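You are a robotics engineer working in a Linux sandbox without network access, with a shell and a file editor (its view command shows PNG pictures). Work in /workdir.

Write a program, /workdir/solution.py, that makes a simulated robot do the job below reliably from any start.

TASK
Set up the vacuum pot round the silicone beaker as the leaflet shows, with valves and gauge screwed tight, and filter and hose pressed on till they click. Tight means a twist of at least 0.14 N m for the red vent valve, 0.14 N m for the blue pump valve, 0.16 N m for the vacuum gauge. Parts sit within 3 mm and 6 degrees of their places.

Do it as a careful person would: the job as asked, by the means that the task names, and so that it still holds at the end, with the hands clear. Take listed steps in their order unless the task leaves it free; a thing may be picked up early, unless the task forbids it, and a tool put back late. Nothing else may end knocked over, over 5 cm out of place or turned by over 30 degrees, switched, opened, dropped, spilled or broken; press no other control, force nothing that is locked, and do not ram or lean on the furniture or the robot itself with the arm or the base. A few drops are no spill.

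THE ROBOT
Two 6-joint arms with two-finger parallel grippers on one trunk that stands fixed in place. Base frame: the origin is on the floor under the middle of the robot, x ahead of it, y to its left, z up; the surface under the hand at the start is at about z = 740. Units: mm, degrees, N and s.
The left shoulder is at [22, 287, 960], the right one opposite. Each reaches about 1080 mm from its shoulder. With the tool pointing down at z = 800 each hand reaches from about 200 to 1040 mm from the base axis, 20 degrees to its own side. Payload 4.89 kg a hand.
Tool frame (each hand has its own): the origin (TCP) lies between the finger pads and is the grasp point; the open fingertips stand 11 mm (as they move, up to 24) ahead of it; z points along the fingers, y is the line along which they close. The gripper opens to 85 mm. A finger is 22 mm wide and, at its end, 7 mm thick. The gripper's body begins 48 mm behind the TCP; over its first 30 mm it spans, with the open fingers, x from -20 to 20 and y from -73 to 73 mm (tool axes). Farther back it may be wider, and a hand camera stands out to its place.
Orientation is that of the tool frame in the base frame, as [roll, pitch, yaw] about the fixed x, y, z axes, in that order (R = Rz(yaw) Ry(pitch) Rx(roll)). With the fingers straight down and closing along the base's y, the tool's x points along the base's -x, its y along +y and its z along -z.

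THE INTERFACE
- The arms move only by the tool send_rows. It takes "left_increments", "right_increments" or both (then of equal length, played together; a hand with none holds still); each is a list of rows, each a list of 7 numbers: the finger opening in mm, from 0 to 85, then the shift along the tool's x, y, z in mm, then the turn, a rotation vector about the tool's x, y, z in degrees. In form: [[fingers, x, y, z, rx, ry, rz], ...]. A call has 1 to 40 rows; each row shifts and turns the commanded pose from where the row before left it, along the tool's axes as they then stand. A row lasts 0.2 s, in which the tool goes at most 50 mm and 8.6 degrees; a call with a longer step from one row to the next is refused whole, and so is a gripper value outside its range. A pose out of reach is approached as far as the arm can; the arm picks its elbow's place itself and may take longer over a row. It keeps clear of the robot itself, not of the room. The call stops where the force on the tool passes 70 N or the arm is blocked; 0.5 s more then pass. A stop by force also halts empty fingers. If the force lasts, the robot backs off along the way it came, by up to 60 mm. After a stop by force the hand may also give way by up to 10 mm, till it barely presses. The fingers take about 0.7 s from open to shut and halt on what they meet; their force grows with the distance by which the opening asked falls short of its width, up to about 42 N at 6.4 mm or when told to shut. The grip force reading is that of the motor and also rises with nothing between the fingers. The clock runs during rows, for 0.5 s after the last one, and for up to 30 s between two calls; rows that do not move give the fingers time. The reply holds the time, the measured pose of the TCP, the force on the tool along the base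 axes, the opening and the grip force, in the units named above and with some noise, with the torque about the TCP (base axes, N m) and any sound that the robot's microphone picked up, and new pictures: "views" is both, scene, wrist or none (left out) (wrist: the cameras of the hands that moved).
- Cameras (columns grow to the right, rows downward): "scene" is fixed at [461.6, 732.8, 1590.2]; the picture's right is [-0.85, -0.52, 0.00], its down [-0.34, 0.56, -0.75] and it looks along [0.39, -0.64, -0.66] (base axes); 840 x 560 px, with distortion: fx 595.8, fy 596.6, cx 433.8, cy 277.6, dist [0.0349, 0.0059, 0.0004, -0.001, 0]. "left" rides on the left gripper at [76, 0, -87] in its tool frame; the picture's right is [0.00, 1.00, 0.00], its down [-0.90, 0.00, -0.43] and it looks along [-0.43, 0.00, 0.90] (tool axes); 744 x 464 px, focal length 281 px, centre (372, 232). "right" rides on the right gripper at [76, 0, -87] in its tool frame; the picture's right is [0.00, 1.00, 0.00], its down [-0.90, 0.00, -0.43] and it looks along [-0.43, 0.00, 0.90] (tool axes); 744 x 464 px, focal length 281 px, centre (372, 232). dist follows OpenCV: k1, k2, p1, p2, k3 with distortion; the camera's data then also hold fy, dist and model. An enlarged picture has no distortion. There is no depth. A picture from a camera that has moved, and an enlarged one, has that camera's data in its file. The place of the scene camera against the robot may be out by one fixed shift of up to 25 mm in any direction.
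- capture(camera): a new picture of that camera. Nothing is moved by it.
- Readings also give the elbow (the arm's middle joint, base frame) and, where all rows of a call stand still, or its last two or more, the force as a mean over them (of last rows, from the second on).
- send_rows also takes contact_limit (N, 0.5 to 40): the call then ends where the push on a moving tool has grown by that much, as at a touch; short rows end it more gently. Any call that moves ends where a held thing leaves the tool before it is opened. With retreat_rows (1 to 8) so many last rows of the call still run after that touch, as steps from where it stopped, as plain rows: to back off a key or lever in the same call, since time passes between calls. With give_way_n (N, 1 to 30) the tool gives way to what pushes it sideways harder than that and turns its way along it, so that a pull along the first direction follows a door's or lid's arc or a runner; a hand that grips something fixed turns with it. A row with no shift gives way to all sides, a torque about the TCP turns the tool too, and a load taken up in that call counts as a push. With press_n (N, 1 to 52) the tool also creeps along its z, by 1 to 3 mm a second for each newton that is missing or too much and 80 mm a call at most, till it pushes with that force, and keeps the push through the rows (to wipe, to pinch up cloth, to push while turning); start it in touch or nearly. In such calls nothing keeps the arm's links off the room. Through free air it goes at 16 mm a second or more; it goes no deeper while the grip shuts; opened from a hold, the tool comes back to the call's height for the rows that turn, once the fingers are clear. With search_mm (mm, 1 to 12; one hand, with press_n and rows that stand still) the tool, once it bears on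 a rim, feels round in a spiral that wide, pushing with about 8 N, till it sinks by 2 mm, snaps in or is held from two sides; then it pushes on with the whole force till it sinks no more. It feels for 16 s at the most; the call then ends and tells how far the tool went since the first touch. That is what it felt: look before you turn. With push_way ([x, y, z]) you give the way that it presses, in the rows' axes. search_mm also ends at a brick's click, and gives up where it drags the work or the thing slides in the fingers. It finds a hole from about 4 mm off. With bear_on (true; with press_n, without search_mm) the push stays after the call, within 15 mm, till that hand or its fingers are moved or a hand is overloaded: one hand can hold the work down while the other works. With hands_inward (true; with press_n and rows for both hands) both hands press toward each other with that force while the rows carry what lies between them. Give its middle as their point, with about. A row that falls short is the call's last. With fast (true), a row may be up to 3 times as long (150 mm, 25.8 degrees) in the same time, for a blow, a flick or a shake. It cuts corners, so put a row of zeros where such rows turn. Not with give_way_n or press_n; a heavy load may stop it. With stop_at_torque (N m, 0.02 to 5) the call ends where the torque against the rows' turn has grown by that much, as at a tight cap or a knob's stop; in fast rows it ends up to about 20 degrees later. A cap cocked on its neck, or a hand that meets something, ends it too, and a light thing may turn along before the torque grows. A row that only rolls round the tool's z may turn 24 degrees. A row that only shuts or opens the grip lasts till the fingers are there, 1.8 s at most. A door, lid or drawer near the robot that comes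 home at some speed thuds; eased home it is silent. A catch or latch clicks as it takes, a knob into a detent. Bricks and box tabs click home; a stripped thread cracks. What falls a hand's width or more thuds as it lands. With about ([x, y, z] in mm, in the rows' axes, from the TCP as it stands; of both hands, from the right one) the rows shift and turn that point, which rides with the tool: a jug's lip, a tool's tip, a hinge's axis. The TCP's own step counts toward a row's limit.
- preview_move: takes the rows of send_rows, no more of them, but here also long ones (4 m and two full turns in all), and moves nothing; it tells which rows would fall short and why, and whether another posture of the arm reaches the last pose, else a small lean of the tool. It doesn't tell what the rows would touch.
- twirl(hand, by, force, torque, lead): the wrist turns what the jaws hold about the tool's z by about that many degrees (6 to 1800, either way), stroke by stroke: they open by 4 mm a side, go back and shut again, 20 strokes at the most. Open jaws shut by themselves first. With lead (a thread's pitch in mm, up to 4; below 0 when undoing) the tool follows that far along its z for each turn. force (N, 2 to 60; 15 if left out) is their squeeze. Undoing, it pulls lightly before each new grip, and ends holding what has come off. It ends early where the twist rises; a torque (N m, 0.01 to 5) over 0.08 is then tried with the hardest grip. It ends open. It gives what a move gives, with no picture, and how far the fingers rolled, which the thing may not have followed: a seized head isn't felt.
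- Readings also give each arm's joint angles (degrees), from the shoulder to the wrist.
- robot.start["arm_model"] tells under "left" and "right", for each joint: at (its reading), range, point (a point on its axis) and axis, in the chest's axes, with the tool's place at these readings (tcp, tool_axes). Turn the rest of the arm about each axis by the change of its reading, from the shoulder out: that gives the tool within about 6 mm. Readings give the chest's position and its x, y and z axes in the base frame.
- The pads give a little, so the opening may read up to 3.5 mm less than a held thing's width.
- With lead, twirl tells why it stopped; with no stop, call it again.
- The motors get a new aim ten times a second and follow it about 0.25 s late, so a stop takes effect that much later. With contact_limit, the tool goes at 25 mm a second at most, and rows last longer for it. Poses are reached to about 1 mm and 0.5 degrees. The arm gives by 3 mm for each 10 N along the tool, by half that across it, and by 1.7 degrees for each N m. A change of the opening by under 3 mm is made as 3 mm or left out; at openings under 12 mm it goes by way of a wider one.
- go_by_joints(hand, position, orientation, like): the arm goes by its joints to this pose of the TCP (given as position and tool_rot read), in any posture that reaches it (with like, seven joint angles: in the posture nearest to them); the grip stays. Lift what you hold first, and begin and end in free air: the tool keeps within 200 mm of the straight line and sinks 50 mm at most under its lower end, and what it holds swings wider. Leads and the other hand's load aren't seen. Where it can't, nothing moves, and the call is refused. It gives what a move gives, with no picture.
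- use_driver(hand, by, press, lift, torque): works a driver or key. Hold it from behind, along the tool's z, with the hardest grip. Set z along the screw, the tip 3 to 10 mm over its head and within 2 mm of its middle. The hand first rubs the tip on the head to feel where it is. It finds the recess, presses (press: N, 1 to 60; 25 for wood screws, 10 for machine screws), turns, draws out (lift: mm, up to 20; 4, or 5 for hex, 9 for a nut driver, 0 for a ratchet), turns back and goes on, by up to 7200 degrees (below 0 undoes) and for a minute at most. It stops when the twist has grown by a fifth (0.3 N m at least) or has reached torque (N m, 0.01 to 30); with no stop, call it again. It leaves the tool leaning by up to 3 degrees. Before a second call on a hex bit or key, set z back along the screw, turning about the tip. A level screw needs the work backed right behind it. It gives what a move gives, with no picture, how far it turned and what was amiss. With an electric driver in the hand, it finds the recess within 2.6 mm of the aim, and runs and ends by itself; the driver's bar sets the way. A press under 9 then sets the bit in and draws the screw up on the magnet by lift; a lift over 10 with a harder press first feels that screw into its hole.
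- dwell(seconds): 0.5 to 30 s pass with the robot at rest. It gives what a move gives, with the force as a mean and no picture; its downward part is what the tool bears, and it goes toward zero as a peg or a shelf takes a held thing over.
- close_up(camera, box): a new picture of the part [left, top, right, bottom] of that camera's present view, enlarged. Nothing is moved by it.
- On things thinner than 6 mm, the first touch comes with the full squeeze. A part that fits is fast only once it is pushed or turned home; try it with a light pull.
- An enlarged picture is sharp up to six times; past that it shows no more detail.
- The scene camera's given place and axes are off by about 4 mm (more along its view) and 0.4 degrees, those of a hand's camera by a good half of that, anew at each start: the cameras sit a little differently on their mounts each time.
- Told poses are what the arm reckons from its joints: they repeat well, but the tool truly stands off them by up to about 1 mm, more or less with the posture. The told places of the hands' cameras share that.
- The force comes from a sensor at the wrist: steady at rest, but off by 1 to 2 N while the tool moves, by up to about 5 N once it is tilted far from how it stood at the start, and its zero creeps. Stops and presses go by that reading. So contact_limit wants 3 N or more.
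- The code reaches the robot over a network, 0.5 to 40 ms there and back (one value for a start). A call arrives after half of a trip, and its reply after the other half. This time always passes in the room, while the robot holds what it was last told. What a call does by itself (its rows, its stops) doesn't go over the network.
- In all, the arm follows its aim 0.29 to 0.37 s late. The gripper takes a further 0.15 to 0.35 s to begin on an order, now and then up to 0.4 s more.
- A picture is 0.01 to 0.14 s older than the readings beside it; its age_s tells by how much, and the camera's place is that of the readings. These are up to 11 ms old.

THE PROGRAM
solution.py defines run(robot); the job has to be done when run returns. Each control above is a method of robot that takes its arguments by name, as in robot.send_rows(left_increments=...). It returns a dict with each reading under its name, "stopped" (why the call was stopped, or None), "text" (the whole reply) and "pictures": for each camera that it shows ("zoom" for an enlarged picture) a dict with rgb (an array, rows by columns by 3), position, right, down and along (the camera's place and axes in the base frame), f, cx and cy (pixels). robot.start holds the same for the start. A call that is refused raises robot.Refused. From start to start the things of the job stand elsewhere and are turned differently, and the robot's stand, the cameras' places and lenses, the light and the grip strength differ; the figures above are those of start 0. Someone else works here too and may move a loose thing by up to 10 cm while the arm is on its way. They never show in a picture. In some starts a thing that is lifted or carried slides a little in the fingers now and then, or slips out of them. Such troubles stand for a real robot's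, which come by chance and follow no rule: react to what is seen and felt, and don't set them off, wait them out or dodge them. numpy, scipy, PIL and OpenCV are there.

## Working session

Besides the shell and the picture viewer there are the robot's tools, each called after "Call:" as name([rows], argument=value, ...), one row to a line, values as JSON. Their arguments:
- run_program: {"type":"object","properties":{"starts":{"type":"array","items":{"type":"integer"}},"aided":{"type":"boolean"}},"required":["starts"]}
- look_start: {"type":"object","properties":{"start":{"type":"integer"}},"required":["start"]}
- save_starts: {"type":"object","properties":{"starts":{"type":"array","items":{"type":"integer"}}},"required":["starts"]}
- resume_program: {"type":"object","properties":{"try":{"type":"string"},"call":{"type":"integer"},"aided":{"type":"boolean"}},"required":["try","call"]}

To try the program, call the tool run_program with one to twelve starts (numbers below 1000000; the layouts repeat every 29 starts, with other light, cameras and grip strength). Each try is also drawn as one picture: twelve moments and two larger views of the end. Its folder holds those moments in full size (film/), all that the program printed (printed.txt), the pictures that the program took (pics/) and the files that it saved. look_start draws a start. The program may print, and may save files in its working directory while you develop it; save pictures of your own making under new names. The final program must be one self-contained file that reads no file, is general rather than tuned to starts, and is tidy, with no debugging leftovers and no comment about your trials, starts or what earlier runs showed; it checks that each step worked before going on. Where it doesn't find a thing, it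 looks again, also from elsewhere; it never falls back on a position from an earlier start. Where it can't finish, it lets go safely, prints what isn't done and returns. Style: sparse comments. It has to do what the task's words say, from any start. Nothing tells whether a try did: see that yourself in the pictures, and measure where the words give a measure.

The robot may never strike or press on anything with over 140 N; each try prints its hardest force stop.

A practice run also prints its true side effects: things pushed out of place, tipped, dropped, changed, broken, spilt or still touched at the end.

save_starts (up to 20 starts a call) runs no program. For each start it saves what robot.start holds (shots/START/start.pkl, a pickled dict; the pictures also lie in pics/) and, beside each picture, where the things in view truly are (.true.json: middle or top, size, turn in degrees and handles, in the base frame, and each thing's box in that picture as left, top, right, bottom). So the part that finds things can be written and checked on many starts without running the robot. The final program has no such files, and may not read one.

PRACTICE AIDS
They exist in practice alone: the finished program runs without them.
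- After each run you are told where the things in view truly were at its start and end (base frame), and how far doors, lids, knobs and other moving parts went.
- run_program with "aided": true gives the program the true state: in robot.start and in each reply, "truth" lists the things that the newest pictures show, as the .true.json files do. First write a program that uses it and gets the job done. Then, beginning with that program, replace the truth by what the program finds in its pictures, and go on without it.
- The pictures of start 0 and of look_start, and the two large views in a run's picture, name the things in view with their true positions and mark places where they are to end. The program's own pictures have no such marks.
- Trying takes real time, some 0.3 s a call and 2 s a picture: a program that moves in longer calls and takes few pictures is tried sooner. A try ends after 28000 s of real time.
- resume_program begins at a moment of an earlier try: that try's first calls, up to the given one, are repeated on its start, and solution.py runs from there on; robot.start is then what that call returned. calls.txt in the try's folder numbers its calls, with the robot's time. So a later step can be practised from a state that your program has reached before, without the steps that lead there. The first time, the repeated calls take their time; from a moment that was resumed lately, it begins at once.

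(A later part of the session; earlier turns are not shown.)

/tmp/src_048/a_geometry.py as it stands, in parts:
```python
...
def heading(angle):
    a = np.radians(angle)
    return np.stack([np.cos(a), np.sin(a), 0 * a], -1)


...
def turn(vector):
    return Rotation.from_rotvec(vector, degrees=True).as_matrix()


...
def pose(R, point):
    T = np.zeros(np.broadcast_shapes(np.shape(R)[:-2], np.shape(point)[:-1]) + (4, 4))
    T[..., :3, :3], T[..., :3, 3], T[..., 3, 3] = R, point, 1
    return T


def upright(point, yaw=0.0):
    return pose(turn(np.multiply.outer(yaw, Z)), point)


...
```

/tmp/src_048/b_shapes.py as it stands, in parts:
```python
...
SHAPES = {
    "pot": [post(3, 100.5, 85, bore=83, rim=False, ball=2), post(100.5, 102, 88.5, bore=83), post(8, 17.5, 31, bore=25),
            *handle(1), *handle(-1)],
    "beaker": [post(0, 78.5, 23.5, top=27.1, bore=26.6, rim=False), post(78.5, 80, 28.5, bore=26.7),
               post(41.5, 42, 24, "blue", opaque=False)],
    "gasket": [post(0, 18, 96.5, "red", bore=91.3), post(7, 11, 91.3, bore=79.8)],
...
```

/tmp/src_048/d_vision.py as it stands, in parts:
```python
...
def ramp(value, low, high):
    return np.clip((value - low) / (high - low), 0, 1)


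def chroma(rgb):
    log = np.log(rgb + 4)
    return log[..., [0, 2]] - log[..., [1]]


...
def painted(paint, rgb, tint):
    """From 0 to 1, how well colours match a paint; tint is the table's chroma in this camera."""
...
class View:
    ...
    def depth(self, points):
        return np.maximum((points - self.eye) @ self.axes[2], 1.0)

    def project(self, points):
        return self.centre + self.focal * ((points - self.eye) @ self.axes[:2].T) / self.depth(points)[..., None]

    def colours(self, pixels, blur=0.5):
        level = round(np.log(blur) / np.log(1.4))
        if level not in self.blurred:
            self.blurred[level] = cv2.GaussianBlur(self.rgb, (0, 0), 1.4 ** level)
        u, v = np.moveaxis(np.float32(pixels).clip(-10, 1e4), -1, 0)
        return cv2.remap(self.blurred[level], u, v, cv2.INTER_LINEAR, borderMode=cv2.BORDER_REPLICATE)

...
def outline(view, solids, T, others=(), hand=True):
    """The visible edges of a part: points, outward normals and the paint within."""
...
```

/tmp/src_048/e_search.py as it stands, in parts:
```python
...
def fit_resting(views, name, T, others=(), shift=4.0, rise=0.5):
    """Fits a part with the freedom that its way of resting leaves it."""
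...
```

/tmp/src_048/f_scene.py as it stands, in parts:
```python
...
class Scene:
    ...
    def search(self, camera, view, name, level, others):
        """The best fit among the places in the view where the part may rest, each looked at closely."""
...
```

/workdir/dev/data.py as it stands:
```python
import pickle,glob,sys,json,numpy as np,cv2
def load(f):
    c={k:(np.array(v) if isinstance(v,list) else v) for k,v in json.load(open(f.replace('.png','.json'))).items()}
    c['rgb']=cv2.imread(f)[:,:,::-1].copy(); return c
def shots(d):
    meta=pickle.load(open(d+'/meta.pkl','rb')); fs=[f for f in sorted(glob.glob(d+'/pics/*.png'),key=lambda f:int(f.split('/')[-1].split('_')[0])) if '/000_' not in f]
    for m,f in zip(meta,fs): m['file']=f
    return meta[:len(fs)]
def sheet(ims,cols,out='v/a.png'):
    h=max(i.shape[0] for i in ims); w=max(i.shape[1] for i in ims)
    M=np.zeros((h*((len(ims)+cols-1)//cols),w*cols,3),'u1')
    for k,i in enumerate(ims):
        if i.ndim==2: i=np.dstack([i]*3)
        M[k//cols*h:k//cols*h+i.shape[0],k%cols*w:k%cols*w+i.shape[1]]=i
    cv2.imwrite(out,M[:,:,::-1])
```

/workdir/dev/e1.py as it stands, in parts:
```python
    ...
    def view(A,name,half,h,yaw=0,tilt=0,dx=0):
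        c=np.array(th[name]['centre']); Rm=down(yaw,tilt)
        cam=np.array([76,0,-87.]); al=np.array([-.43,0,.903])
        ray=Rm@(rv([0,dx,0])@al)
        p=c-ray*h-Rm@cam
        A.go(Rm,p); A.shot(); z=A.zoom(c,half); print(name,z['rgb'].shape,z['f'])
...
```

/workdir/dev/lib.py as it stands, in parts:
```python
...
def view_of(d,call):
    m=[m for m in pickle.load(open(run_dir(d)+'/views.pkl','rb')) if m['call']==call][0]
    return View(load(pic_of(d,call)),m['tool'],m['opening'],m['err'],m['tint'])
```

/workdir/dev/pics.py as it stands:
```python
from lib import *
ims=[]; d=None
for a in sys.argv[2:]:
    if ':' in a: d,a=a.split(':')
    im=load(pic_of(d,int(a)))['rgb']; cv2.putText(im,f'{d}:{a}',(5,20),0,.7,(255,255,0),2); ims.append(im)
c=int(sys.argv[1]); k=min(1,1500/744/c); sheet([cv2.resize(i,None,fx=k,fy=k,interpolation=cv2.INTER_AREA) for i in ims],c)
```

```bash
cd /workdir; cat dev/lib.py dev/trace.py dev/tr.sh; rm -f v/a.png; python dev/pics.py 3 048_start225:408 431 446 449 457 048_start216:388
```

```text
import sys,glob,time; sys.path.insert(0,'/workdir/dev')
from data import *
for f in sorted(glob.glob('/workdir/src/[a-h]_*.py')): exec(compile(open(f).read(),f,'exec'))
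np.set_printoptions(precision=2, suppress=True, linewidth=200)
NAMES={'pot':'vacuum pot','beaker':'silicone beaker','gasket':'rubber gasket','lid':'acrylic lid','red valve':'red vent valve','blue valve':'blue pump valve','gauge':'vacuum gauge','filter':'air filter','coupler':'blue hose coupler'}
def tint_of(m):
    im=load(m['file'])['rgb'].astype('f4'); return np.median(chroma(im[20:240,260:500]).reshape(-1,2),0)
def mkview(m,tint,shift=np.eye(4)): return View(load(m['file']),m['T'],m['w'],shift,tint)
def draw(view,pts,k=1,im=None,col=(0,255,0),gain=1.):
    if im is None: im=cv2.resize(np.clip(view.rgb*gain,0,255).astype('u1'),None,fx=k,fy=k,interpolation=cv2.INTER_CUBIC)
    for p in (view.project(pts)+.5)*k-.5: cv2.circle(im,(int(p[0]*16),int(p[1]*16)),14,col,-1,cv2.LINE_AA,4)
    return im
def run_views(d):
    ms=shots(d); err={}; tint={}
    for m in ms:
        if m['label']=='fingers' and m['arm'] not in err: err[m['arm']]=mount_error_of(mkview(m,np.zeros(2)))[0]
        if m['label'][0] in 'LR' and m['arm'] not in tint: tint[m['arm']]=tint_of(m)
    for m in ms: m['view']=mkview(m,tint[m['arm']],err[m['arm']])
    return ms
def crop(view,P,half,size=400,gain=1.,pts=None):
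    c=view.project(P); k=size/(2*half*view.focal/view.depth(P))
    M=np.array([[k,0,size/2-k*c[0]],[0,k,size/2-k*c[1]]])
    im=cv2.warpAffine(np.clip(view.rgb*gain,0,255).astype('u1'),M,(size,size),flags=cv2.INTER_CUBIC)
    if pts is not None:
        for p in view.project(pts)*k+M[:,2]: cv2.circle(im,(int(p[0]*16),int(p[1]*16)),16,(0,255,0),-1,cv2.LINE_AA,4)
    return im
def survey_views(d):
    ms=shots(d); err={}; tint={}; V={}
    for m in ms:
        if m['label']=='fingers': err[m['arm']]=mount_error_of(mkview(m,np.zeros(2)))[0]
        if m['label'] in('L1','R1'): tint[m['arm']]=tint_of(m)
    for m in ms:
        if m['label'][0] in 'LR':
            v=V[m['label']]=mkview(m,tint[m['arm']],err[m['arm']]); c=load(m['file']); k=744/232
            big=cv2.resize(c['rgb'],(int(744*k),int(464*k)),interpolation=cv2.INTER_CUBIC)
            for t in ms:
                if t['label']=='tile'+m['label']:
                    z=load(t['file']); x0,y0=[int(round(b*k)) for b in t['box'][:2]]; big[y0:y0+464,x0:x0+744]=z['rgb']
            v.big=big; v.pic=c; v.args=(m['T'],m['w'],err[m['arm']],tint[m['arm']])
    return V,ms[-1]['truth']
def fake_zoom(v,P,half):
    k=744/232; u=v.project(P)+.5; h=half*v.focal/v.depth(P); x0,y0=(max(0,int((q-h)*k)) for q in u); x1,y1=(int((q+h)*k) for q in u)
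    c=dict(v.pic); c.update(rgb=v.big[y0:y1,x0:x1],f=c['f']*k,cx=c['cx']*k-x0,cy=c['cy']*k-y0); return View(c,*v.args)

def mount_error_of(view):
    fit = best(fit_edges([view], pad_edges, shifted(view.tool, start), view.eye + start, [5, 5, 5, 0.3, 0.3, 0.3]) for start in 2.5 * np.array(list(product((-1, 1), repeat=3))))
    return np.linalg.inv(fit.pose) @ view.tool, fit.score
class FakeCam:
    def __init__(s,v): s.v=v; s.n=0
    def look(s,points=None):
        if points is None: return s.v
        s.n+=1; v=s.v; k=744/232; p=(v.project(points)+.5).clip(0,[744,464]); x0,y0=((p.min(0)-8).clip(0)*k).astype(int); x1,y1=((p.max(0)+8)*k).astype(int)
        c=dict(v.pic); c.update(rgb=v.big[y0:y1,x0:x1],f=c['f']*k,cx=c['cx']*k-x0,cy=c['cy']*k-y0); return View(c,*v.args)
def run_dir(s): return sorted(glob.glob('/workdir/runs/*_start%s'%s))[-1] if '_' not in str(s) else glob.glob('/workdir/runs/%s*'%s)[0]
def pic_of(d,call):
    cs=[m['call'] for m in pickle.load(open(run_dir(d)+'/views.pkl','rb'))]
    return sorted(glob.glob(run_dir(d)+'/pics/*_zoom.png'),key=lambda f:int(f.split('/')[-1].split('_')[0]))[cs.index(call)-len(cs)]
def view_of(d,call):
    m=[m for m in pickle.load(open(run_dir(d)+'/views.pkl','rb')) if m['call']==call][0]
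    return View(load(pic_of(d,call)),m['tool'],m['opening'],m['err'],m['tint'])


# ---- development trace
import time as _time, traceback as _tb, pickle as _pk
np.set_printoptions(precision=1, suppress=True, linewidth=220)
_NAMES={'pot':'vacuum pot','beaker':'silicone beaker','gasket':'rubber gasket','lid':'acrylic lid','red valve':'red vent valve','blue valve':'blue pump valve','gauge':'vacuum gauge','filter':'air filter','coupler':'blue hose coupler'}
class _R:
    def __init__(s,r): s.r=r; s.start=r.start; s.Refused=r.Refused; s.n=0; s.t=0; s.truth={}; s.f=open('trace.txt','w'); s.g=open('rows.txt','w')
    def log(s,*a): print('[%d %.0f]'%(s.n,s.t),*a,file=s.f,flush=True)
    def __getattr__(s,k):
        def call(**kw):
            r=getattr(s.r,k)(**kw); s.n+=1; s.t=r.get('clock',s.t)
            for t in r.get('truth',None) or []: s.truth[t['name']]=t
            x=[(l[:17]+' touch' if 'as much as was asked' in l else l[:110]) for l in r['text'].split('\n') if k=='send_rows' and not l.startswith(('left_','right_','clock','chest')) and 'joints allow' not in l]
            x=[l for l in x if not l.endswith('touch') or 'contact_limit' not in kw or kw['contact_limit']>5]
            if k=='send_rows':
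                a='left' if 'left_increments' in kw else 'right'; R=np.array(kw[a+'_increments'])
                print(s.n,a[0],len(R),'g%.0f'%R[-1,0],R[:,1:].sum(0),'|',np.array(r[a+'_position']),np.array(r[a+'_tool_rot']),'F',np.array(r[a+'_wrist_force']),'T',r[a+'_wrist_torque'],'w',r[a+'_gripper_width'],r[a+'_grasp_force'],file=s.g,flush=True)
            if x:
                a='left' if 'left_increments' in kw else 'right'; s.log('    >',a,x,'F',np.array(r[a+'_wrist_force']),'w',r[a+'_gripper_width'])
            return r
        return call
def _d(name,T):
    t=_rob.truth.get(_NAMES[name]); m=middle_of(name,T)
    return '%s %s yaw %.0f tilt %.1f'%(name,np.r_[m[:2],T[2,3]],azimuth(T[:3,0 if stands(T) else 2]),angle_between(T[:3,2],Z))+(' TRUE %s %s y%s t%s'%(t['centre'][:2],t['foot_top_z'][0],t['yaw'],t['tilt']) if t else '')
def _wrap(cls,name,after=None,before=None):
    f=getattr(cls,name)
    def g(self,*a,**k):
        b=before(self,*a,**k) if before else None
        try: r=f(self,*a,**k)
        except Trouble as e: _rob.log('  !!',name,e); raise
        if after: after(self,r,b,*a,**k)
        return r
    setattr(cls,name,g)
_last=[None]; _views=[]
_fs=fit_solids
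def fit_solids(*a,**k):
    r=_fs(*a,**k); _last.append(r.score); return r
def _sc(n): return ' '.join('%.2f'%x for x in _last[n:])
def _n(self,*a,**k): return len(_last)
def _tool(t): return 'lean %.0f tw %.0f %s'%(angle_between(t[:3,2],-Z),azimuth(-t[:3,2]) if t[2,2]>-.999 else azimuth(-t[:3,0]),'hi' if t[2,0]>=-1e-6 else 'lo')
def _plan(self,p,b,name):
    T=self.scene.poses[name]; a=p.grasp.tool
    if p.second: _rob.log('HANDOVER at',p.goal[:3,3],'barb %.0f'%azimuth(p.goal[:3,0]),'taker',_tool(p.goal@p.second.grasp.tool),'%.1f'%p.second.grasp.cost,'seat barb %.0f'%azimuth(p.second.goal[:3,0]))
    _rob.log('PLAN',name,'' if p.final else 'SHUNT %s'%p.goal[:3,3],p.arm.name,'%.1f'%p.cost,'w',p.grasp.hold.width,p.grasp.hold.opening,'pick',_tool(a),'place',_tool(p.goal@np.linalg.inv(T)@a),'yaw %.0f'%azimuth(p.goal[:3,0]))
_wrap(Planner,'bring',_plan,lambda s,name:_pk.dump(s.scene.__dict__,open('scene%d.pkl'%_rob.n,'wb')))
_wrap(Planner,'stroke',lambda s,r,b,name,*a:_rob.log('STROKE',name,r[0].name,len(r[1]),_tool(r[1][0])))
def _survey(s,r,b):
    _rob.log('table %.1f'%s.scene.table,[ (c.calibrated,apply(c.mount_error,CAMERA_PLACE)-CAMERA_PLACE) for c in s.cameras.values()])
    for n,T in s.scene.poses.items(): _rob.log('  %.2f'%s.scene.scores[n],_d(n,T))
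    _pk.dump(s.scene.__dict__,open('scene.pkl','wb'))
_wrap(Job,'survey',_survey)
_wrap(Job,'locate',lambda s,r,b,arm,name:_rob.log('  locate',_sc(b[0]),'by',(r-b[1])[:3,3],_d(name,r)),lambda s,arm,name:(len(_last),s.scene.poses[name]))
_wrap(Job,'take',lambda s,r,b,name,plan:_rob.log('  took %.2f'%_last[-5],'shown',_hf[0],'w',s.held.arm.width,_d(name,s.held.origin),'F',s.held.arm.reading('wrist_force')))
_hf=[None]
_wrap(Held,'fit',lambda s,r,b,v,T:_hf.__setitem__(0,'%.2f %s %.1f'%(r.score,(r.pose-T)[:3,3]@s.arm.pose[:3,:3],angle_between(r.pose[:3,2],T[:3,2]))))
_wrap(Job,'see_held',lambda s,r,b,v:_rob.log('  held',_hf[0],'' if s.held.in_hand is b else 'SLID',_d(s.held.name,s.held.pose)),lambda s,v:s.held.in_hand)
_wrap(Job,'see_support',lambda s,r,b,name,v:_rob.log('  support',r,_sc(b[0]),'by',s.scene.seat(name)-b[1],'seat',s.scene.seat(name),_d(SEATS[name][0],s.scene.poses[SEATS[name][0]])),lambda s,name,v:(len(_last),s.scene.seat(name)))
def _low(s,r,b,T,*a):
    h=s.held; _rob.log('  lower',h.pose[:3,3]-(s.scene.seat(h.name) if SEATS[h.name][0] in s.scene.poses else 0),'F',h.arm.reading('wrist_force')-b)
_wrap(Job,'lower',_low,lambda s,*a:s.held.arm.reading('wrist_force'))
_wrap(Job,'inspect',lambda s,r,b,name,v:_rob.log('  inspect',_sc(b),'off',s.scene.poses[name][:3,3]-s.scene.seat(name),_d(name,s.scene.poses[name])),_n)
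_wrap(Job,'tighten',lambda s,r,b,arm,name,foot,angles,zero:_rob.log('  stroke',_rob.n-b<5,r,'calls',_rob.n-b,'twist %.2f zero %.2f'%(arm.reading('wrist_torque')[2],zero),'F',arm.reading('wrist_force'),'w',arm.width,_d('lid',s.scene.poses['lid']).split('TRUE')[-1]),lambda *a:_rob.n)
_wrap(Scene,'resting_places',lambda s,r,b,views,name,place,reach:_rob.log('  places',' '.join('%.2f%s'%(f.score,middle_of(name,f.pose).round()) for f in r[:4])),lambda s,views,name,place,reach:_pk.dump((s.__dict__,[v.call for v in views],name,place,reach,_rob.truth.get(_NAMES[name])),open('fall%d.pkl'%_rob.n,'wb')))
_wrap(Job,'seek_tumbled',lambda s,r,b,name,place,reach:_rob.log('  tumbled',reach,'%.2f'%r.score,_d(name,r.pose)))
for _k in ('way_out','review','seek','seek_stack','put_down','press','find_stack','hand_over'): _wrap(Job,_k,lambda s,r,b,*a,_k=_k:_rob.log('  ok',_k,r))
_wrap(Job,'mount',lambda s,r,b,name:_rob.log('DONE',name,'cpu %.0f'%_time.process_time()))
_po=Job.push_on
def _push(s,arm):
    _po(s,arm); _rob.log('  pushed',arm.clicked,s.held.pose[:3,3]-s.scene.seat(s.held.name),'F',arm.reading('wrist_force'))
Job.push_on=_push
_wrap(Job,'put_on'); _wrap(Job,'screw')
_wrap(Arm,'settle',lambda s,r,b:(_rob.log('    drift',(s.pose-b)[:3,3],turn_vector(s.pose[:3,:3]@b[:3,:3].T)) if length((s.pose-b)[:3,3])>3 else 0),lambda s:s.aim)
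_wrap(Job,'reach',lambda s,r,b,arm,tool:length((arm.pose-tool)[:3,3])>1.2 and _rob.log('  reached',(arm.pose-tool)[:3,3]))
_lk=Camera.look
def _look(self,points=None):
    v=_lk(self,points); v.call=_rob.n; _views.append(dict(call=_rob.n,arm=self.arm.name,tool=v.tool,opening=v.opening,err=self.mount_error,tint=self.tint)); _pk.dump(_views,open('views.pkl','wb')); return v
Camera.look=_look
_run=run
def run(robot):
    global _rob
    _rob=_R(robot); _pk.dump(robot.start,open('start.pkl','wb'))
    try: _run(_rob)
    except Exception: _rob.log(_tb.format_exc()); raise
    _rob.log('END cpu %.0f'%_time.process_time())
#!/bin/sh
# tr.sh RUN from to
sed -n "/$2/,/${3:-^END}/p" runs/$1/trace.txt | grep -v '!! take\|!! screw\|!! mount\|ok put_down\|!! seek' | sed 's/ support True/ sup/; s/stopped in row/row/; s/(right hand): //; s/(left hand): //; s/; the commanded.*on[e]*'"'"'//; s/ tilt 0.0//; s/\.0,/,/g; s/\.0\]/]/g; s/\.0 t/ t/; s/  */ /g' | cut -c1-170 | awk '/ lower /{printf "%s",substr($0,index($0,"lower")+5,index($0," F ")-index($0,"lower")-5); n=1; next} {if(n)print ""; n=0; print}' | grep -v "stroke True False"
```

View /workdir/v/a.png

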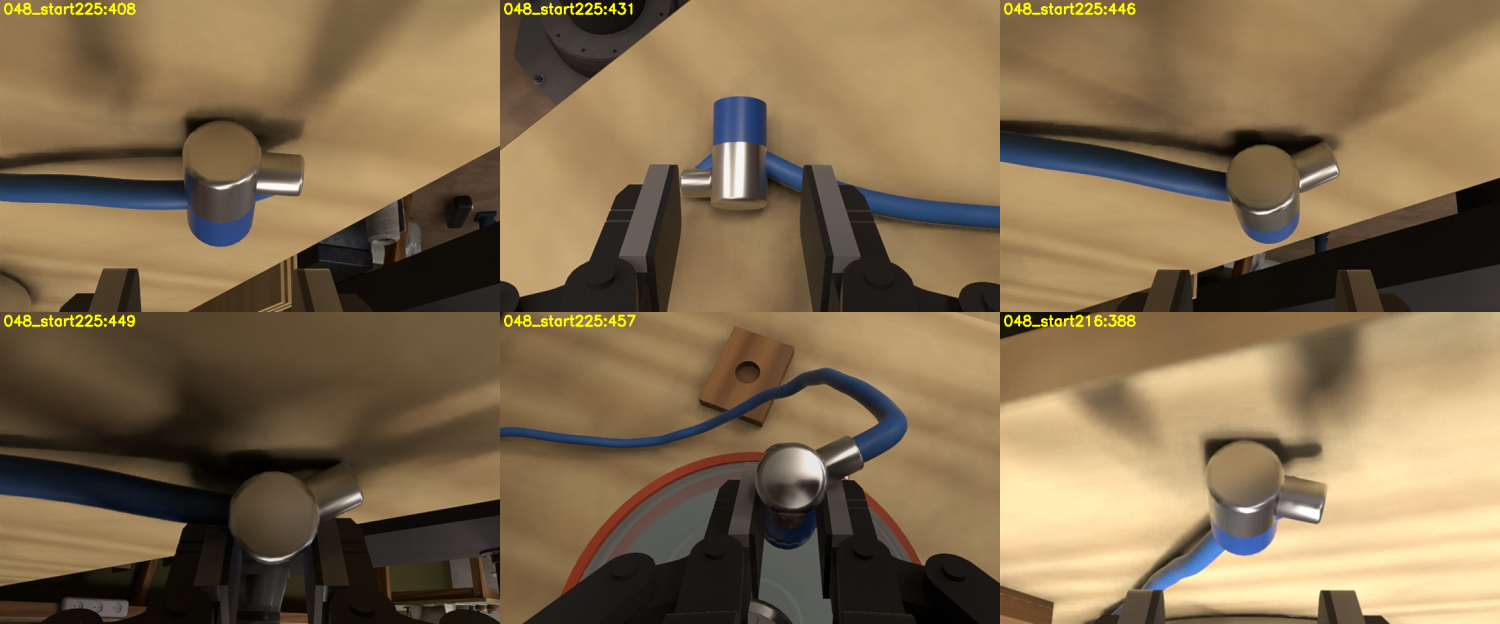

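```bash
cd /workdir; grep -h "locate.*coupler" runs/04[4-8]*/trace.txt | wc -l; grep "locate.*coupler" runs/048*/trace.txt | cut -c1-220 | sed 's/runs.//; s/.trace.txt//' | head -40; python - <<'E'
import json,glob
f=sorted(glob.glob('/workdir/shots/0/pics/*.true.json'))
print(f)
d=json.load(open(f[0]))
t=[x for x in (d if isinstance(d,list) else d.get('things',d)) if 'coupler' in x['name']]
print(t)
E
```

```text
64
048_start215:[510 996]   locate 0.46 0.50 0.21 0.21 0.25 0.38 0.40 0.41 0.28 0.27 0.28 0.24 0.26 0.26 0.25 0.28 0.32 0.38 0.28 0.28 0.20 0.21 0.25 0.28 0.27 0.26 0.26 0.27 0.36 0.18 0.21 0.23 0.23 0.29 0.2
048_start215:[540 1051]   locate 0.47 0.48 0.26 0.27 0.32 0.28 0.26 0.28 0.39 0.41 0.34 0.22 0.27 0.27 0.25 0.22 0.24 0.17 0.21 0.24 0.30 0.33 0.26 0.22 0.29 0.42 0.20 0.23 0.23 0.25 0.22 0.27 0.31 0.29 0.
048_start215:[561 1101]   locate 0.63 0.61 by [-1.7  0.2  2.8] coupler [842.2 -96.  889.5] yaw -4 tilt 89.2 TRUE [843.0, -101.0] 876.0 y107.0 t85
048_start215:[576 1131]   locate 0.67 0.67 by [-2.   0.1 -0.3] coupler [ 833.4 -144.7  886.1] yaw -33 tilt 89.0 TRUE [833.0, -148.0] 874.0 y64.0 t87
048_start216:[388 808]   locate 0.57 0.57 by [-0.2  1.7 -0.1] coupler [ 623.9 -199.   886.9] yaw -111 tilt 90.2 TRUE [618.0, -199.0] 876.0 y-21.0 t90
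048_start216:[401 838]   locate 0.52 0.52 0.33 0.37 0.25 by [0.8 2.3 0.1] coupler [ 629.5 -198.9  886.8] yaw -105 tilt 89.8 TRUE [624.0, -200.0] 877.0 y-39.0 t92
048_start216:[413 859]   locate 0.50 0.50 0.38 0.32 0.36 0.27 0.33 0.29 0.18 0.20 0.16 by [1.  0.2 0.1] coupler [ 628.9 -198.8  886.8] yaw -105 tilt 89.7 TRUE [624.0, -198.0] 876.0 y165.0 t90
048_start216:[424 883]   locate 0.50 0.49 0.39 0.32 0.33 0.31 0.24 0.31 by [ 1.4 -0.3  0.1] coupler [ 629.5 -199.   886.7] yaw -107 tilt 89.4 TRUE [624.0, -198.0] 875.0 y163.0 t90
048_start216:[434 907]   !! locate the coupler has moved
048_start216:[437 914]   locate 0.57 0.57 by [ 0.7 -0.6  0.2] coupler [ 630.1 -200.7  887.1] yaw -107 tilt 90.5 TRUE [625.0, -199.0] 875.0 y164.0 t90
048_start216:[471 990]   locate 0.57 0.58 by [0.4 0.1 1. ] coupler [564.7   1.2 888. ] yaw 165 tilt 90.0 TRUE [565.0, 6.0] 875.0 y-101.0 t89
048_start217:[450 989]   locate 0.74 0.74 by [ 0.9  2.1 -0.1] coupler [593.    7.1 886.5] yaw 49 tilt 90.1 TRUE [597.0, 4.0] 878.0 y-41.0 t90
048_start220:[412 889]   locate 0.72 0.71 by [0.7 1.8 0. ] coupler [878.6 -78.1 886.9] yaw -81 tilt 89.8 TRUE [873.0, -79.0] 877.0 y9.0 t90
048_start222:[430 898]   locate 0.71 0.71 by [-1.2 -1.8  0.1] coupler [ 906.1 -170.1  886.5] yaw 29 tilt 90.1 TRUE [909.0, -175.0] 875.0 y-61.0 t90
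048_start224:[413 891]   locate 0.63 0.63 by [0.5 0.3 0. ] coupler [934.3 -75.3 887.1] yaw 168 tilt 90.2 TRUE [935.0, -69.0] 878.0 y-102.0 t90
048_start225:[419 912]   locate 0.50 0.50 0.32 0.47 0.38 0.31 0.30 0.31 0.23 0.33 0.32 0.27 0.33 0.33 0.29 0.31 0.31 0.25 0.31 0.32 0.21 0.28 0.27 0.23 0.23 0.26 0.20 0.24 0.20 0.15 0.17 0.20 by [-0.6 -0.2
048_start225:[431 941]   locate 0.71 0.71 by [-0.2  0.   0.1] coupler [ 598.9 -170.7  887.4] yaw -44 tilt 90.7 TRUE [597.0, -175.0] 873.0 y-127.0 t92
048_start225:[446 964]   locate 0.59 0.59 by [-2.2  0.8 -0.4] coupler [ 594.6 -164.8  886.4] yaw -44 tilt 88.9 TRUE [594.0, -171.0] 871.0 y-147.0 t84
048_start227:[399 829]   !! locate the coupler is gone from its place
048_start227:[406 840]   locate 0.59 0.58 by [-0.5 -2.   0.4] coupler [ 744.7 -180.5  886.4] yaw 85 tilt 89.7 TRUE [750.0, -179.0] 877.0 y-15.0 t90
048_start228:[557 1111]   locate 0.68 0.68 by [-0.7 -2.6  0.3] coupler [ 636.7 -245.9  887.1] yaw 75 tilt 90.6 TRUE [642.0, -246.0] 878.0 y165.0 t90
048_start229:[390 819]   locate 0.68 0.68 by [-1.1  2.7  0.4] coupler [965.  -49.1 887.1] yaw -136 tilt 90.3 TRUE [961.0, -48.0] 878.0 y-46.0 t90
048_start229:[405 860]   locate 0.63 0.63 by [-0.2  1.5  1.4] coupler [941.2 -88.5 887.8] yaw -142 tilt 90.0 TRUE [938.0, -87.0] 878.0 y-50.0 t90
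048_start229:[419 906]   locate 0.66 0.66 by [0.3 0.1 0.7] coupler [940.  -85.7 887.2] yaw -141 tilt 89.8 TRUE [936.0, -83.0] 878.0 y-49.0 t90
048_start229:[434 930]   locate 0.66 0.66 by [0.6 1.7 0.9] coupler [ 951.6 -142.3  887.5] yaw -135 tilt 90.1 TRUE [947.0, -141.0] 878.0 y-41.0 t90
048_start230:[419 890]   locate 0.81 0.81 by [ 2.1 -1.   0.1] coupler [738.7 -97.3 885.9] yaw -20 tilt 89.7 TRUE [736.0, -102.0] 878.0 y70.0 t90
048_start231:[485 1070]   locate 0.69 0.69 by [ 0.3 -2.4  0.5] coupler [ 854.1 -263.7  886.7] yaw 105 tilt 90.9 TRUE [858.0, -259.0] 878.0 y-164.0 t90
['/workdir/shots/0/pics/000_left.true.json', '/workdir/shots/0/pics/000_right.true.json', '/workdir/shots/0/pics/000_scene.true.json']
[{'name': 'blue hose coupler', 'centre': [766.0, -227.0, 886.0], 'size': [19.0, 30.0, 36.0], 'yaw': 166.0, 'tilt': 90, 'foot_top_z': [875.0, 898.0], 'box': [163, 311, 187, 327]}]
```

```bash
cd /workdir; export OMP_NUM_THREADS=1; cat > dev/t_side.py <<'E'
from lib import *
import re
cases=[]
for d in sorted(glob.glob('/workdir/runs/04[4-8]*')):
    if not glob.glob(d+'/views.pkl'): continue
    calls=[m['call'] for m in pickle.load(open(d+'/views.pkl','rb'))]
    n0=None
    for l in open(d+'/trace.txt'):
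        m=re.match(r'\[(\d+) \d+\] PLAN coupler',l)
        if m: n0=int(m[1])
        m=re.search(r'locate .* coupler \[\s*(\S+)\s+(\S+)\s+(\S+)\s*\] yaw (\S+) tilt (\S+) TRUE \[(\S+), (\S+)\]',l)
        if m and n0 is not None:
            x,y,z,yaw,tilt,tx,ty=map(float,m.groups())
            if tilt>60: cases.append((d.split('/')[-1],min(c for c in calls if c>n0),x,y,z,yaw,tx,ty))
base=list(SHAPES['coupler'])
_es=edge_strengths
def edge_strengths(view,points,normals,paints,step):
    bare=paints=='bare'
    s=_es(view,points,normals,np.where(bare,'',paints),step)
    if bare.any():
        scale = step * view.focal / view.depth(points[bare])
        offsets = (np.arange(-20, 21)-1.2/step)[:, None] * (scale[:, None] * normals[bare])[:, None]
        s[bare]*=1-painted('blue',view.colours(view.project(points[bare])[:,None]+offsets),view.tint)
    return s
variants={'old':base,'nostub':base[:3],'bare':[base[0],replace(base[1],paint='bare'),replace(base[2],paint='bare')]}
res={k:[] for k in variants}
for d,c,x,y,z,yaw,tx,ty in cases:
    v=view_of(d,c); out=[]
    for k,sh in variants.items():
        SHAPES['coupler']=sh; sc={}
        for roll in (90,-90):
            T=pose(turn(yaw*Z)@turn(90*Y)@turn(roll*Z),np.array([x,y,z])-17.65*heading(yaw))
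            right=(np.array([tx-x,ty-y,0])@T[:3,0])>0
            f=fit_resting([v],'coupler',fit_resting([v],'coupler',T).pose,shift=2)
            sc[bool(right)]=f
        res[k].append((sc[True].score,sc[False].score))
        out.append('%s %.2f/%.2f r%+.0f'%(k,sc[True].score,sc[False].score,np.degrees(np.arcsin(sc[True].pose[2,0]))))
    if min(r[-1][0]-r[-1][1] for r in res.values())<0.06: print(d,c,*out)
for k,r in res.items():
    r=np.array(r); print(k,len(r),'right',np.quantile(r[:,0],[0,.1,.5]),'margin',np.quantile(r[:,0]-r[:,1],[0,.05,.1,.5]))
E
time python dev/t_side.py
```

```text
045_start180 541 old 0.67/0.48 r+1 nostub 0.67/0.55 r-5 bare 0.35/0.30 r+1
045_start180 560 old 0.70/0.56 r-2 nostub 0.72/0.66 r-3 bare 0.48/0.46 r-0
045_start180 581 old 0.64/0.49 r-5 nostub 0.72/0.56 r-5 bare 0.40/0.36 r-1
045_start182 841 old 0.58/0.41 r+8 nostub 0.57/0.46 r+11 bare 0.38/0.34 r-3
046_start128 508 old 0.83/0.64 r+4 nostub 0.87/0.73 r+4 bare 0.58/0.54 r+5
046_start128 581 old 0.83/0.65 r+4 nostub 0.87/0.73 r+3 bare 0.59/0.56 r+0
046_start128 640 old 0.84/0.64 r-6 nostub 0.87/0.72 r-6 bare 0.60/0.55 r+27
046_start129 375 old 0.42/0.43 r+1 nostub 0.48/0.48 r+1 bare 0.26/0.28 r+0
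046_start130 400 old 0.72/0.54 r-1 nostub 0.76/0.65 r-5 bare 0.45/0.45 r+9
046_start130 421 old 0.68/0.52 r+12 nostub 0.68/0.58 r+11 bare 0.43/0.38 r+3
046_start131 356 old 0.67/0.65 r+3 nostub 0.68/0.65 r+4 bare 0.45/0.45 r-1
046_start132 376 old 0.70/0.49 r-6 nostub 0.72/0.56 r-9 bare 0.39/0.35 r-1
046_start133 398 old 0.71/0.52 r+7 nostub 0.67/0.57 r+8 bare 0.42/0.40 r+9
046_start133 418 old 0.50/0.30 r+1 nostub 0.49/0.34 r-2 bare 0.21/0.15 r+4
046_start136 454 old 0.67/0.53 r-10 nostub 0.73/0.59 r-15 bare 0.46/0.44 r+0
046_start136 474 old 0.72/0.54 r+1 nostub 0.75/0.61 r-15 bare 0.49/0.46 r+1
046_start136 497 old 0.68/0.51 r+14 nostub 0.70/0.56 r+14 bare 0.44/0.39 r+0
046_start137 401 old 0.75/0.58 r+3 nostub 0.76/0.66 r+1 bare 0.47/0.44 r+2
046_start139 399 old 0.67/0.59 r-2 nostub 0.67/0.59 r-2 bare 0.43/0.43 r+1
047_start135 382 old 0.64/0.53 r-2 nostub 0.68/0.60 r+2 bare 0.52/0.50 r+1
048_start215 496 old 0.46/0.45 r+8 nostub 0.54/0.51 r+7 bare 0.42/0.36 r+7
048_start215 524 old 0.48/0.49 r+12 nostub 0.48/0.50 r-3 bare 0.31/0.30 r+1
048_start215 561 old 0.58/0.56 r+4 nostub 0.61/0.63 r+4 bare 0.50/0.60 r-0
048_start215 576 old 0.67/0.49 r+22 nostub 0.54/0.55 r+2 bare 0.37/0.38 r+1
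048_start216 388 old 0.57/0.46 r+11 nostub 0.65/0.52 r+11 bare 0.31/0.29 r+1
048_start216 399 old 0.59/0.48 r+3 nostub 0.67/0.53 r+0 bare 0.29/0.29 r-1
048_start216 409 old 0.55/0.45 r-4 nostub 0.62/0.50 r-6 bare 0.33/0.28 r-4
048_start216 421 old 0.54/0.44 r-8 nostub 0.61/0.50 r-8 bare 0.31/0.28 r+0
048_start216 437 old 0.57/0.48 r+2 nostub 0.63/0.52 r+2 bare 0.39/0.37 r+0
048_start216 471 old 0.58/0.44 r-5 nostub 0.58/0.44 r-4 bare 0.30/0.27 r+3
048_start217 450 old 0.73/0.56 r+1 nostub 0.75/0.63 r-4 bare 0.52/0.49 r-1
048_start220 412 old 0.72/0.52 r+8 nostub 0.67/0.58 r+3 bare 0.42/0.41 r+1
048_start224 413 old 0.63/0.57 r-2 nostub 0.63/0.57 r-2 bare 0.51/0.45 r-13
048_start225 408 old 0.50/0.46 r+4 nostub 0.57/0.53 r+4 bare 0.31/0.36 r-2
048_start225 431 old 0.75/0.71 r-1 nostub 0.75/0.71 r-1 bare 0.52/0.51 r+1
048_start225 446 old 0.53/0.58 r-17 nostub 0.61/0.59 r-17 bare 0.43/0.35 r+7
048_start229 390 old 0.68/0.52 r+1 nostub 0.68/0.57 r-1 bare 0.38/0.34 r-0
048_start229 419 old 0.66/0.59 r+1 nostub 0.66/0.59 r+1 bare 0.43/0.41 r-0
048_start229 434 old 0.66/0.47 r+1 nostub 0.68/0.55 r-7 bare 0.31/0.28 r-0
048_start230 419 old 0.81/0.70 r+2 nostub 0.86/0.78 r-3 bare 0.59/0.63 r-1
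old 51 right [0.36 0.5  0.67] margin [-0.04  0.    0.02  0.17]
nostub 51 right [0.32 0.54 0.68] margin [-0.02 -0.01  0.03  0.12]
bare 51 right [0.19 0.31 0.43] margin [-0.1  -0.03 -0.01  0.03]
real	0m28.518s
user	0m28.212s
sys	0m0.191s
```

```bash
cd /workdir; export OMP_NUM_THREADS=1; python - <<'E'
s=open('dev/t_side.py').read()
s=s.replace("s[bare]*=1-painted('blue',view.colours(view.project(points[bare])[:,None]+offsets),view.tint)","u,v=np.moveaxis(chroma(view.colours(view.project(points[bare])[:,None]+offsets))-view.tint,-1,0); s[bare]*=1-ramp(v-u,1.2,1.6)")
s=s.replace("'bare':[base[0],replace(base[1],paint='bare'),replace(base[2],paint='bare')]}","'bare':[base[0],base[1],replace(base[2],paint='bare')],'bare+':[base[0],base[1],replace(base[2],paint='bare'),base[3]]}")
s=s.replace("<0.06:","<0.035:")
open('dev/t_side.py','w').write(s)
E
time python dev/t_side.py;  rm -f v/a.png; python dev/pics.py 4 048_start215:496 524 561 576 046_start129:375 046_start131:356 046_start139:399 048_start224:413
```

```text
046_start129 375 old 0.42/0.43 r+1 nostub 0.48/0.48 r+1 bare 0.43/0.47 r+0 bare+ 0.39/0.41 r+0
046_start130 400 old 0.72/0.54 r-1 nostub 0.76/0.65 r-5 bare 0.60/0.67 r+4 bare+ 0.62/0.54 r+5
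046_start131 356 old 0.67/0.65 r+3 nostub 0.68/0.65 r+4 bare 0.58/0.60 r+0 bare+ 0.59/0.60 r-1
046_start133 398 old 0.71/0.52 r+7 nostub 0.67/0.57 r+8 bare 0.57/0.56 r+5 bare+ 0.63/0.50 r+7
046_start135 382 old 0.73/0.56 r-7 nostub 0.76/0.64 r-10 bare 0.59/0.59 r+2 bare+ 0.63/0.53 r-11
046_start136 474 old 0.72/0.54 r+1 nostub 0.75/0.61 r-15 bare 0.62/0.58 r+1 bare+ 0.62/0.52 r+0
046_start139 399 old 0.67/0.59 r-2 nostub 0.67/0.59 r-2 bare 0.55/0.56 r+1 bare+ 0.55/0.56 r+1
047_start135 382 old 0.64/0.53 r-2 nostub 0.68/0.60 r+2 bare 0.59/0.57 r+1 bare+ 0.58/0.51 r-3
048_start215 496 old 0.46/0.45 r+8 nostub 0.54/0.51 r+7 bare 0.51/0.45 r+8 bare+ 0.44/0.43 r+8
048_start215 524 old 0.48/0.49 r+12 nostub 0.48/0.50 r-3 bare 0.41/0.40 r+0 bare+ 0.39/0.43 r-3
048_start215 561 old 0.58/0.56 r+4 nostub 0.61/0.63 r+4 bare 0.53/0.62 r-0 bare+ 0.62/0.55 r+13
048_start215 576 old 0.67/0.49 r+22 nostub 0.54/0.55 r+2 bare 0.49/0.50 r-0 bare+ 0.44/0.45 r+0
048_start216 388 old 0.57/0.46 r+11 nostub 0.65/0.52 r+11 bare 0.50/0.48 r+1 bare+ 0.44/0.42 r+0
048_start216 399 old 0.59/0.48 r+3 nostub 0.67/0.53 r+0 bare 0.54/0.44 r-1 bare+ 0.41/0.38 r-2
048_start216 421 old 0.54/0.44 r-8 nostub 0.61/0.50 r-8 bare 0.48/0.46 r+0 bare+ 0.44/0.41 r-0
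048_start216 437 old 0.57/0.48 r+2 nostub 0.63/0.52 r+2 bare 0.52/0.49 r+0 bare+ 0.48/0.44 r+1
048_start217 450 old 0.73/0.56 r+1 nostub 0.75/0.63 r-4 bare 0.63/0.60 r-2 bare+ 0.64/0.53 r-1
048_start220 412 old 0.72/0.52 r+8 nostub 0.67/0.58 r+3 bare 0.56/0.56 r+0 bare+ 0.63/0.50 r+8
048_start225 408 old 0.50/0.46 r+4 nostub 0.57/0.53 r+4 bare 0.42/0.53 r+2 bare+ 0.36/0.47 r+0
048_start225 431 old 0.75/0.71 r-1 nostub 0.75/0.71 r-1 bare 0.66/0.64 r+0 bare+ 0.66/0.64 r+0
048_start225 446 old 0.53/0.58 r-17 nostub 0.61/0.59 r-17 bare 0.45/0.48 r-0 bare+ 0.39/0.48 r+7
048_start229 419 old 0.66/0.59 r+1 nostub 0.66/0.59 r+1 bare 0.57/0.55 r-0 bare+ 0.57/0.55 r-0
048_start229 434 old 0.66/0.47 r+1 nostub 0.68/0.55 r-7 bare 0.53/0.51 r+0 bare+ 0.55/0.44 r+1
048_start230 419 old 0.81/0.70 r+2 nostub 0.86/0.78 r-3 bare 0.72/0.78 r+1 bare+ 0.71/0.69 r+2
old 51 right [0.36 0.5  0.67] margin [-0.04  0.    0.02  0.17]
nostub 51 right [0.32 0.54 0.68] margin [-0.02 -0.01  0.03  0.12]
bare 51 right [0.21 0.45 0.57] margin [-0.11 -0.06 -0.02  0.04]
bare+ 51 right [0.25 0.39 0.58] margin [-0.11 -0.03 -0.01  0.1 ]
real	0m33.071s
user	0m32.826s
sys	0m0.157s
```

View /workdir/v/a.png

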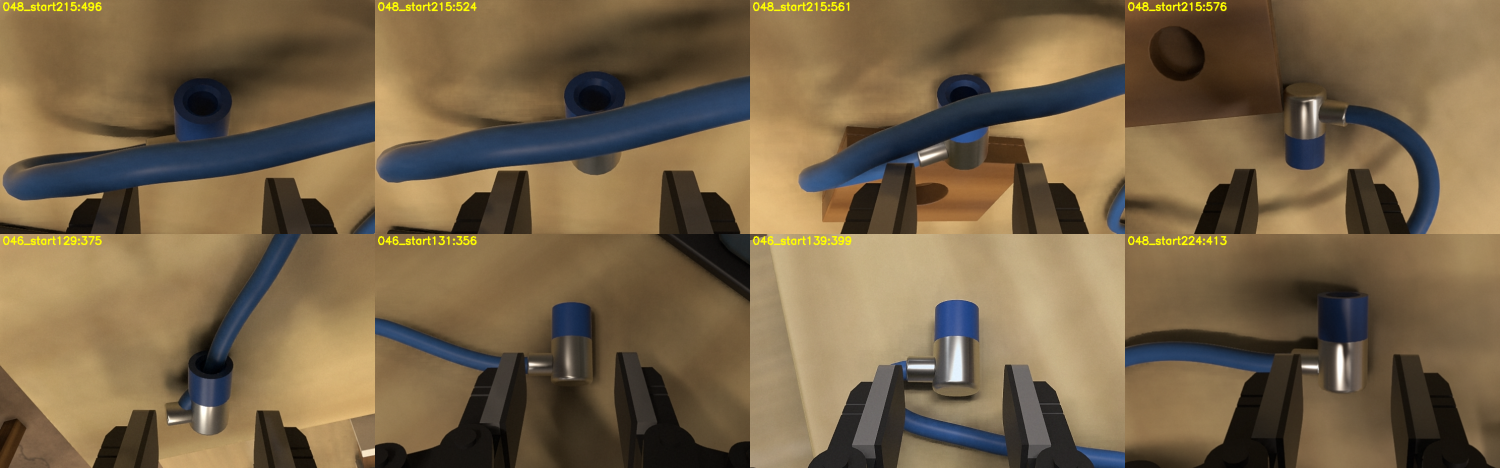

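```bash
cd /workdir; export OMP_NUM_THREADS=1; python - <<'E'
s=open('dev/t_side.py').read()
s=s.replace("variants={","import lib; lib.edge_strengths=edge_strengths\nvariants={")
open('dev/t_side.py','w').write(s)
E
time python dev/t_side.py
```

```text
046_start129 375 old 0.42/0.43 r+1 nostub 0.48/0.48 r+1 bare 0.48/0.48 r+1 bare+ 0.42/0.43 r+1
046_start131 356 old 0.67/0.65 r+3 nostub 0.68/0.65 r+4 bare 0.68/0.65 r+4 bare+ 0.67/0.65 r+3
048_start215 496 old 0.46/0.45 r+8 nostub 0.54/0.51 r+7 bare 0.52/0.51 r-3 bare+ 0.49/0.45 r+15
048_start215 524 old 0.48/0.49 r+12 nostub 0.48/0.50 r-3 bare 0.48/0.44 r-2 bare+ 0.48/0.46 r-9
048_start215 561 old 0.58/0.56 r+4 nostub 0.61/0.63 r+4 bare 0.59/0.63 r-7 bare+ 0.52/0.56 r-7
048_start215 576 old 0.67/0.49 r+22 nostub 0.54/0.55 r+2 bare 0.54/0.55 r+0 bare+ 0.67/0.49 r+22
048_start225 408 old 0.50/0.46 r+4 nostub 0.57/0.53 r+4 bare 0.57/0.52 r+4 bare+ 0.50/0.47 r+4
048_start225 431 old 0.75/0.71 r-1 nostub 0.75/0.71 r-1 bare 0.73/0.69 r+2 bare+ 0.73/0.69 r+2
048_start225 446 old 0.53/0.58 r-17 nostub 0.61/0.59 r-17 bare 0.61/0.57 r-17 bare+ 0.53/0.57 r-17
old 51 right [0.36 0.5  0.67] margin [-0.04  0.    0.02  0.17]
nostub 51 right [0.32 0.54 0.68] margin [-0.02 -0.01  0.03  0.12]
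bare 51 right [0.32 0.54 0.67] margin [-0.04  0.    0.03  0.12]
bare+ 51 right [0.36 0.5  0.67] margin [-0.05  0.01  0.03  0.17]
real	0m36.537s
user	0m36.247s
sys	0m0.200s
```

```bash
cd /workdir; export OMP_NUM_THREADS=1; python - <<'E'
s=open('dev/t_side.py').read()
s=s[:s.index("base=list")]+'''
def evidence(view,at):
    body,barb=SHAPES['coupler'][:2],SHAPES['coupler'][2:3]
    points,normals,paints=outline(view,barb,at,[(body,at)])
    if not len(points): return 0.
    s=edge_strengths(view,points,normals,paints,0.4)[:,18:23].max(1)
    inside=view.project(points)-1.5*normals*view.focal/view.depth(points)[:,None]
    u,v=(chroma(view.colours(inside[None])[0])-view.tint).T
    return (s*(1-ramp(v-u,1.2,1.6))-0.4).sum()
bad=0
for d,c,x,y,z,yaw,tx,ty in cases:
    v=view_of(d,c); out=[]
    for roll in (90,-90):
        T=pose(turn(yaw*Z)@turn(90*Y)@turn(roll*Z),np.array([x,y,z])-17.65*heading(yaw))
        right=(np.array([tx-x,ty-y,0])@T[:3,0])>0
        f=fit_resting([v],'coupler',fit_resting([v],'coupler',T).pose,shift=2)
        Ts=[at for at in f.pose@upright(0*Z,np.arange(0,360,8.)) if at[2,0]>-0.5]
        e=np.array([evidence(v,at) for at in Ts]); b=Ts[e.argmax()]
        ok=(np.array([tx-x,ty-y,0])@b[:3,0])>0
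        other=max(q for q,at in zip(e,Ts) if at[:3,0]@b[:3,0]<-0.3) if any(at[:3,0]@b[:3,0]<-0.3 for at in Ts) else -99
        out.append((ok,'%s from %s: e %.1f other %.1f now %.1f r%+.0f'%(ok,right,e.max(),other,evidence(v,f.pose),np.degrees(np.arcsin(b[2,0]))),e.max()))
    if not all(o[0] for o in out) or min(o[2] for o in out)<3: print(d,c,*[o[1] for o in out],sep=' | ')
'''
open('dev/t_side2.py','w').write(s)
E
time python dev/t_side2.py
```

```text
046_start129 | 375 | True from True: e 6.2 other -3.9 now -6.5 r+89 | False from False: e 5.4 other -4.9 now -4.7 r+89
048_start215 | 524 | True from False: e 1.4 other -1.8 now -5.7 r-10 | True from True: e 1.5 other -2.4 now -7.0 r-12
048_start215 | 561 | False from False: e 7.1 other 5.5 now 4.4 r+29 | False from True: e 8.2 other 6.2 now 1.3 r+32
048_start224 | 413 | False from False: e 6.6 other 5.2 now -2.7 r+73 | False from True: e 6.8 other 4.9 now 3.1 r+70
real	0m16.714s
user	0m16.490s
sys	0m0.212s
```

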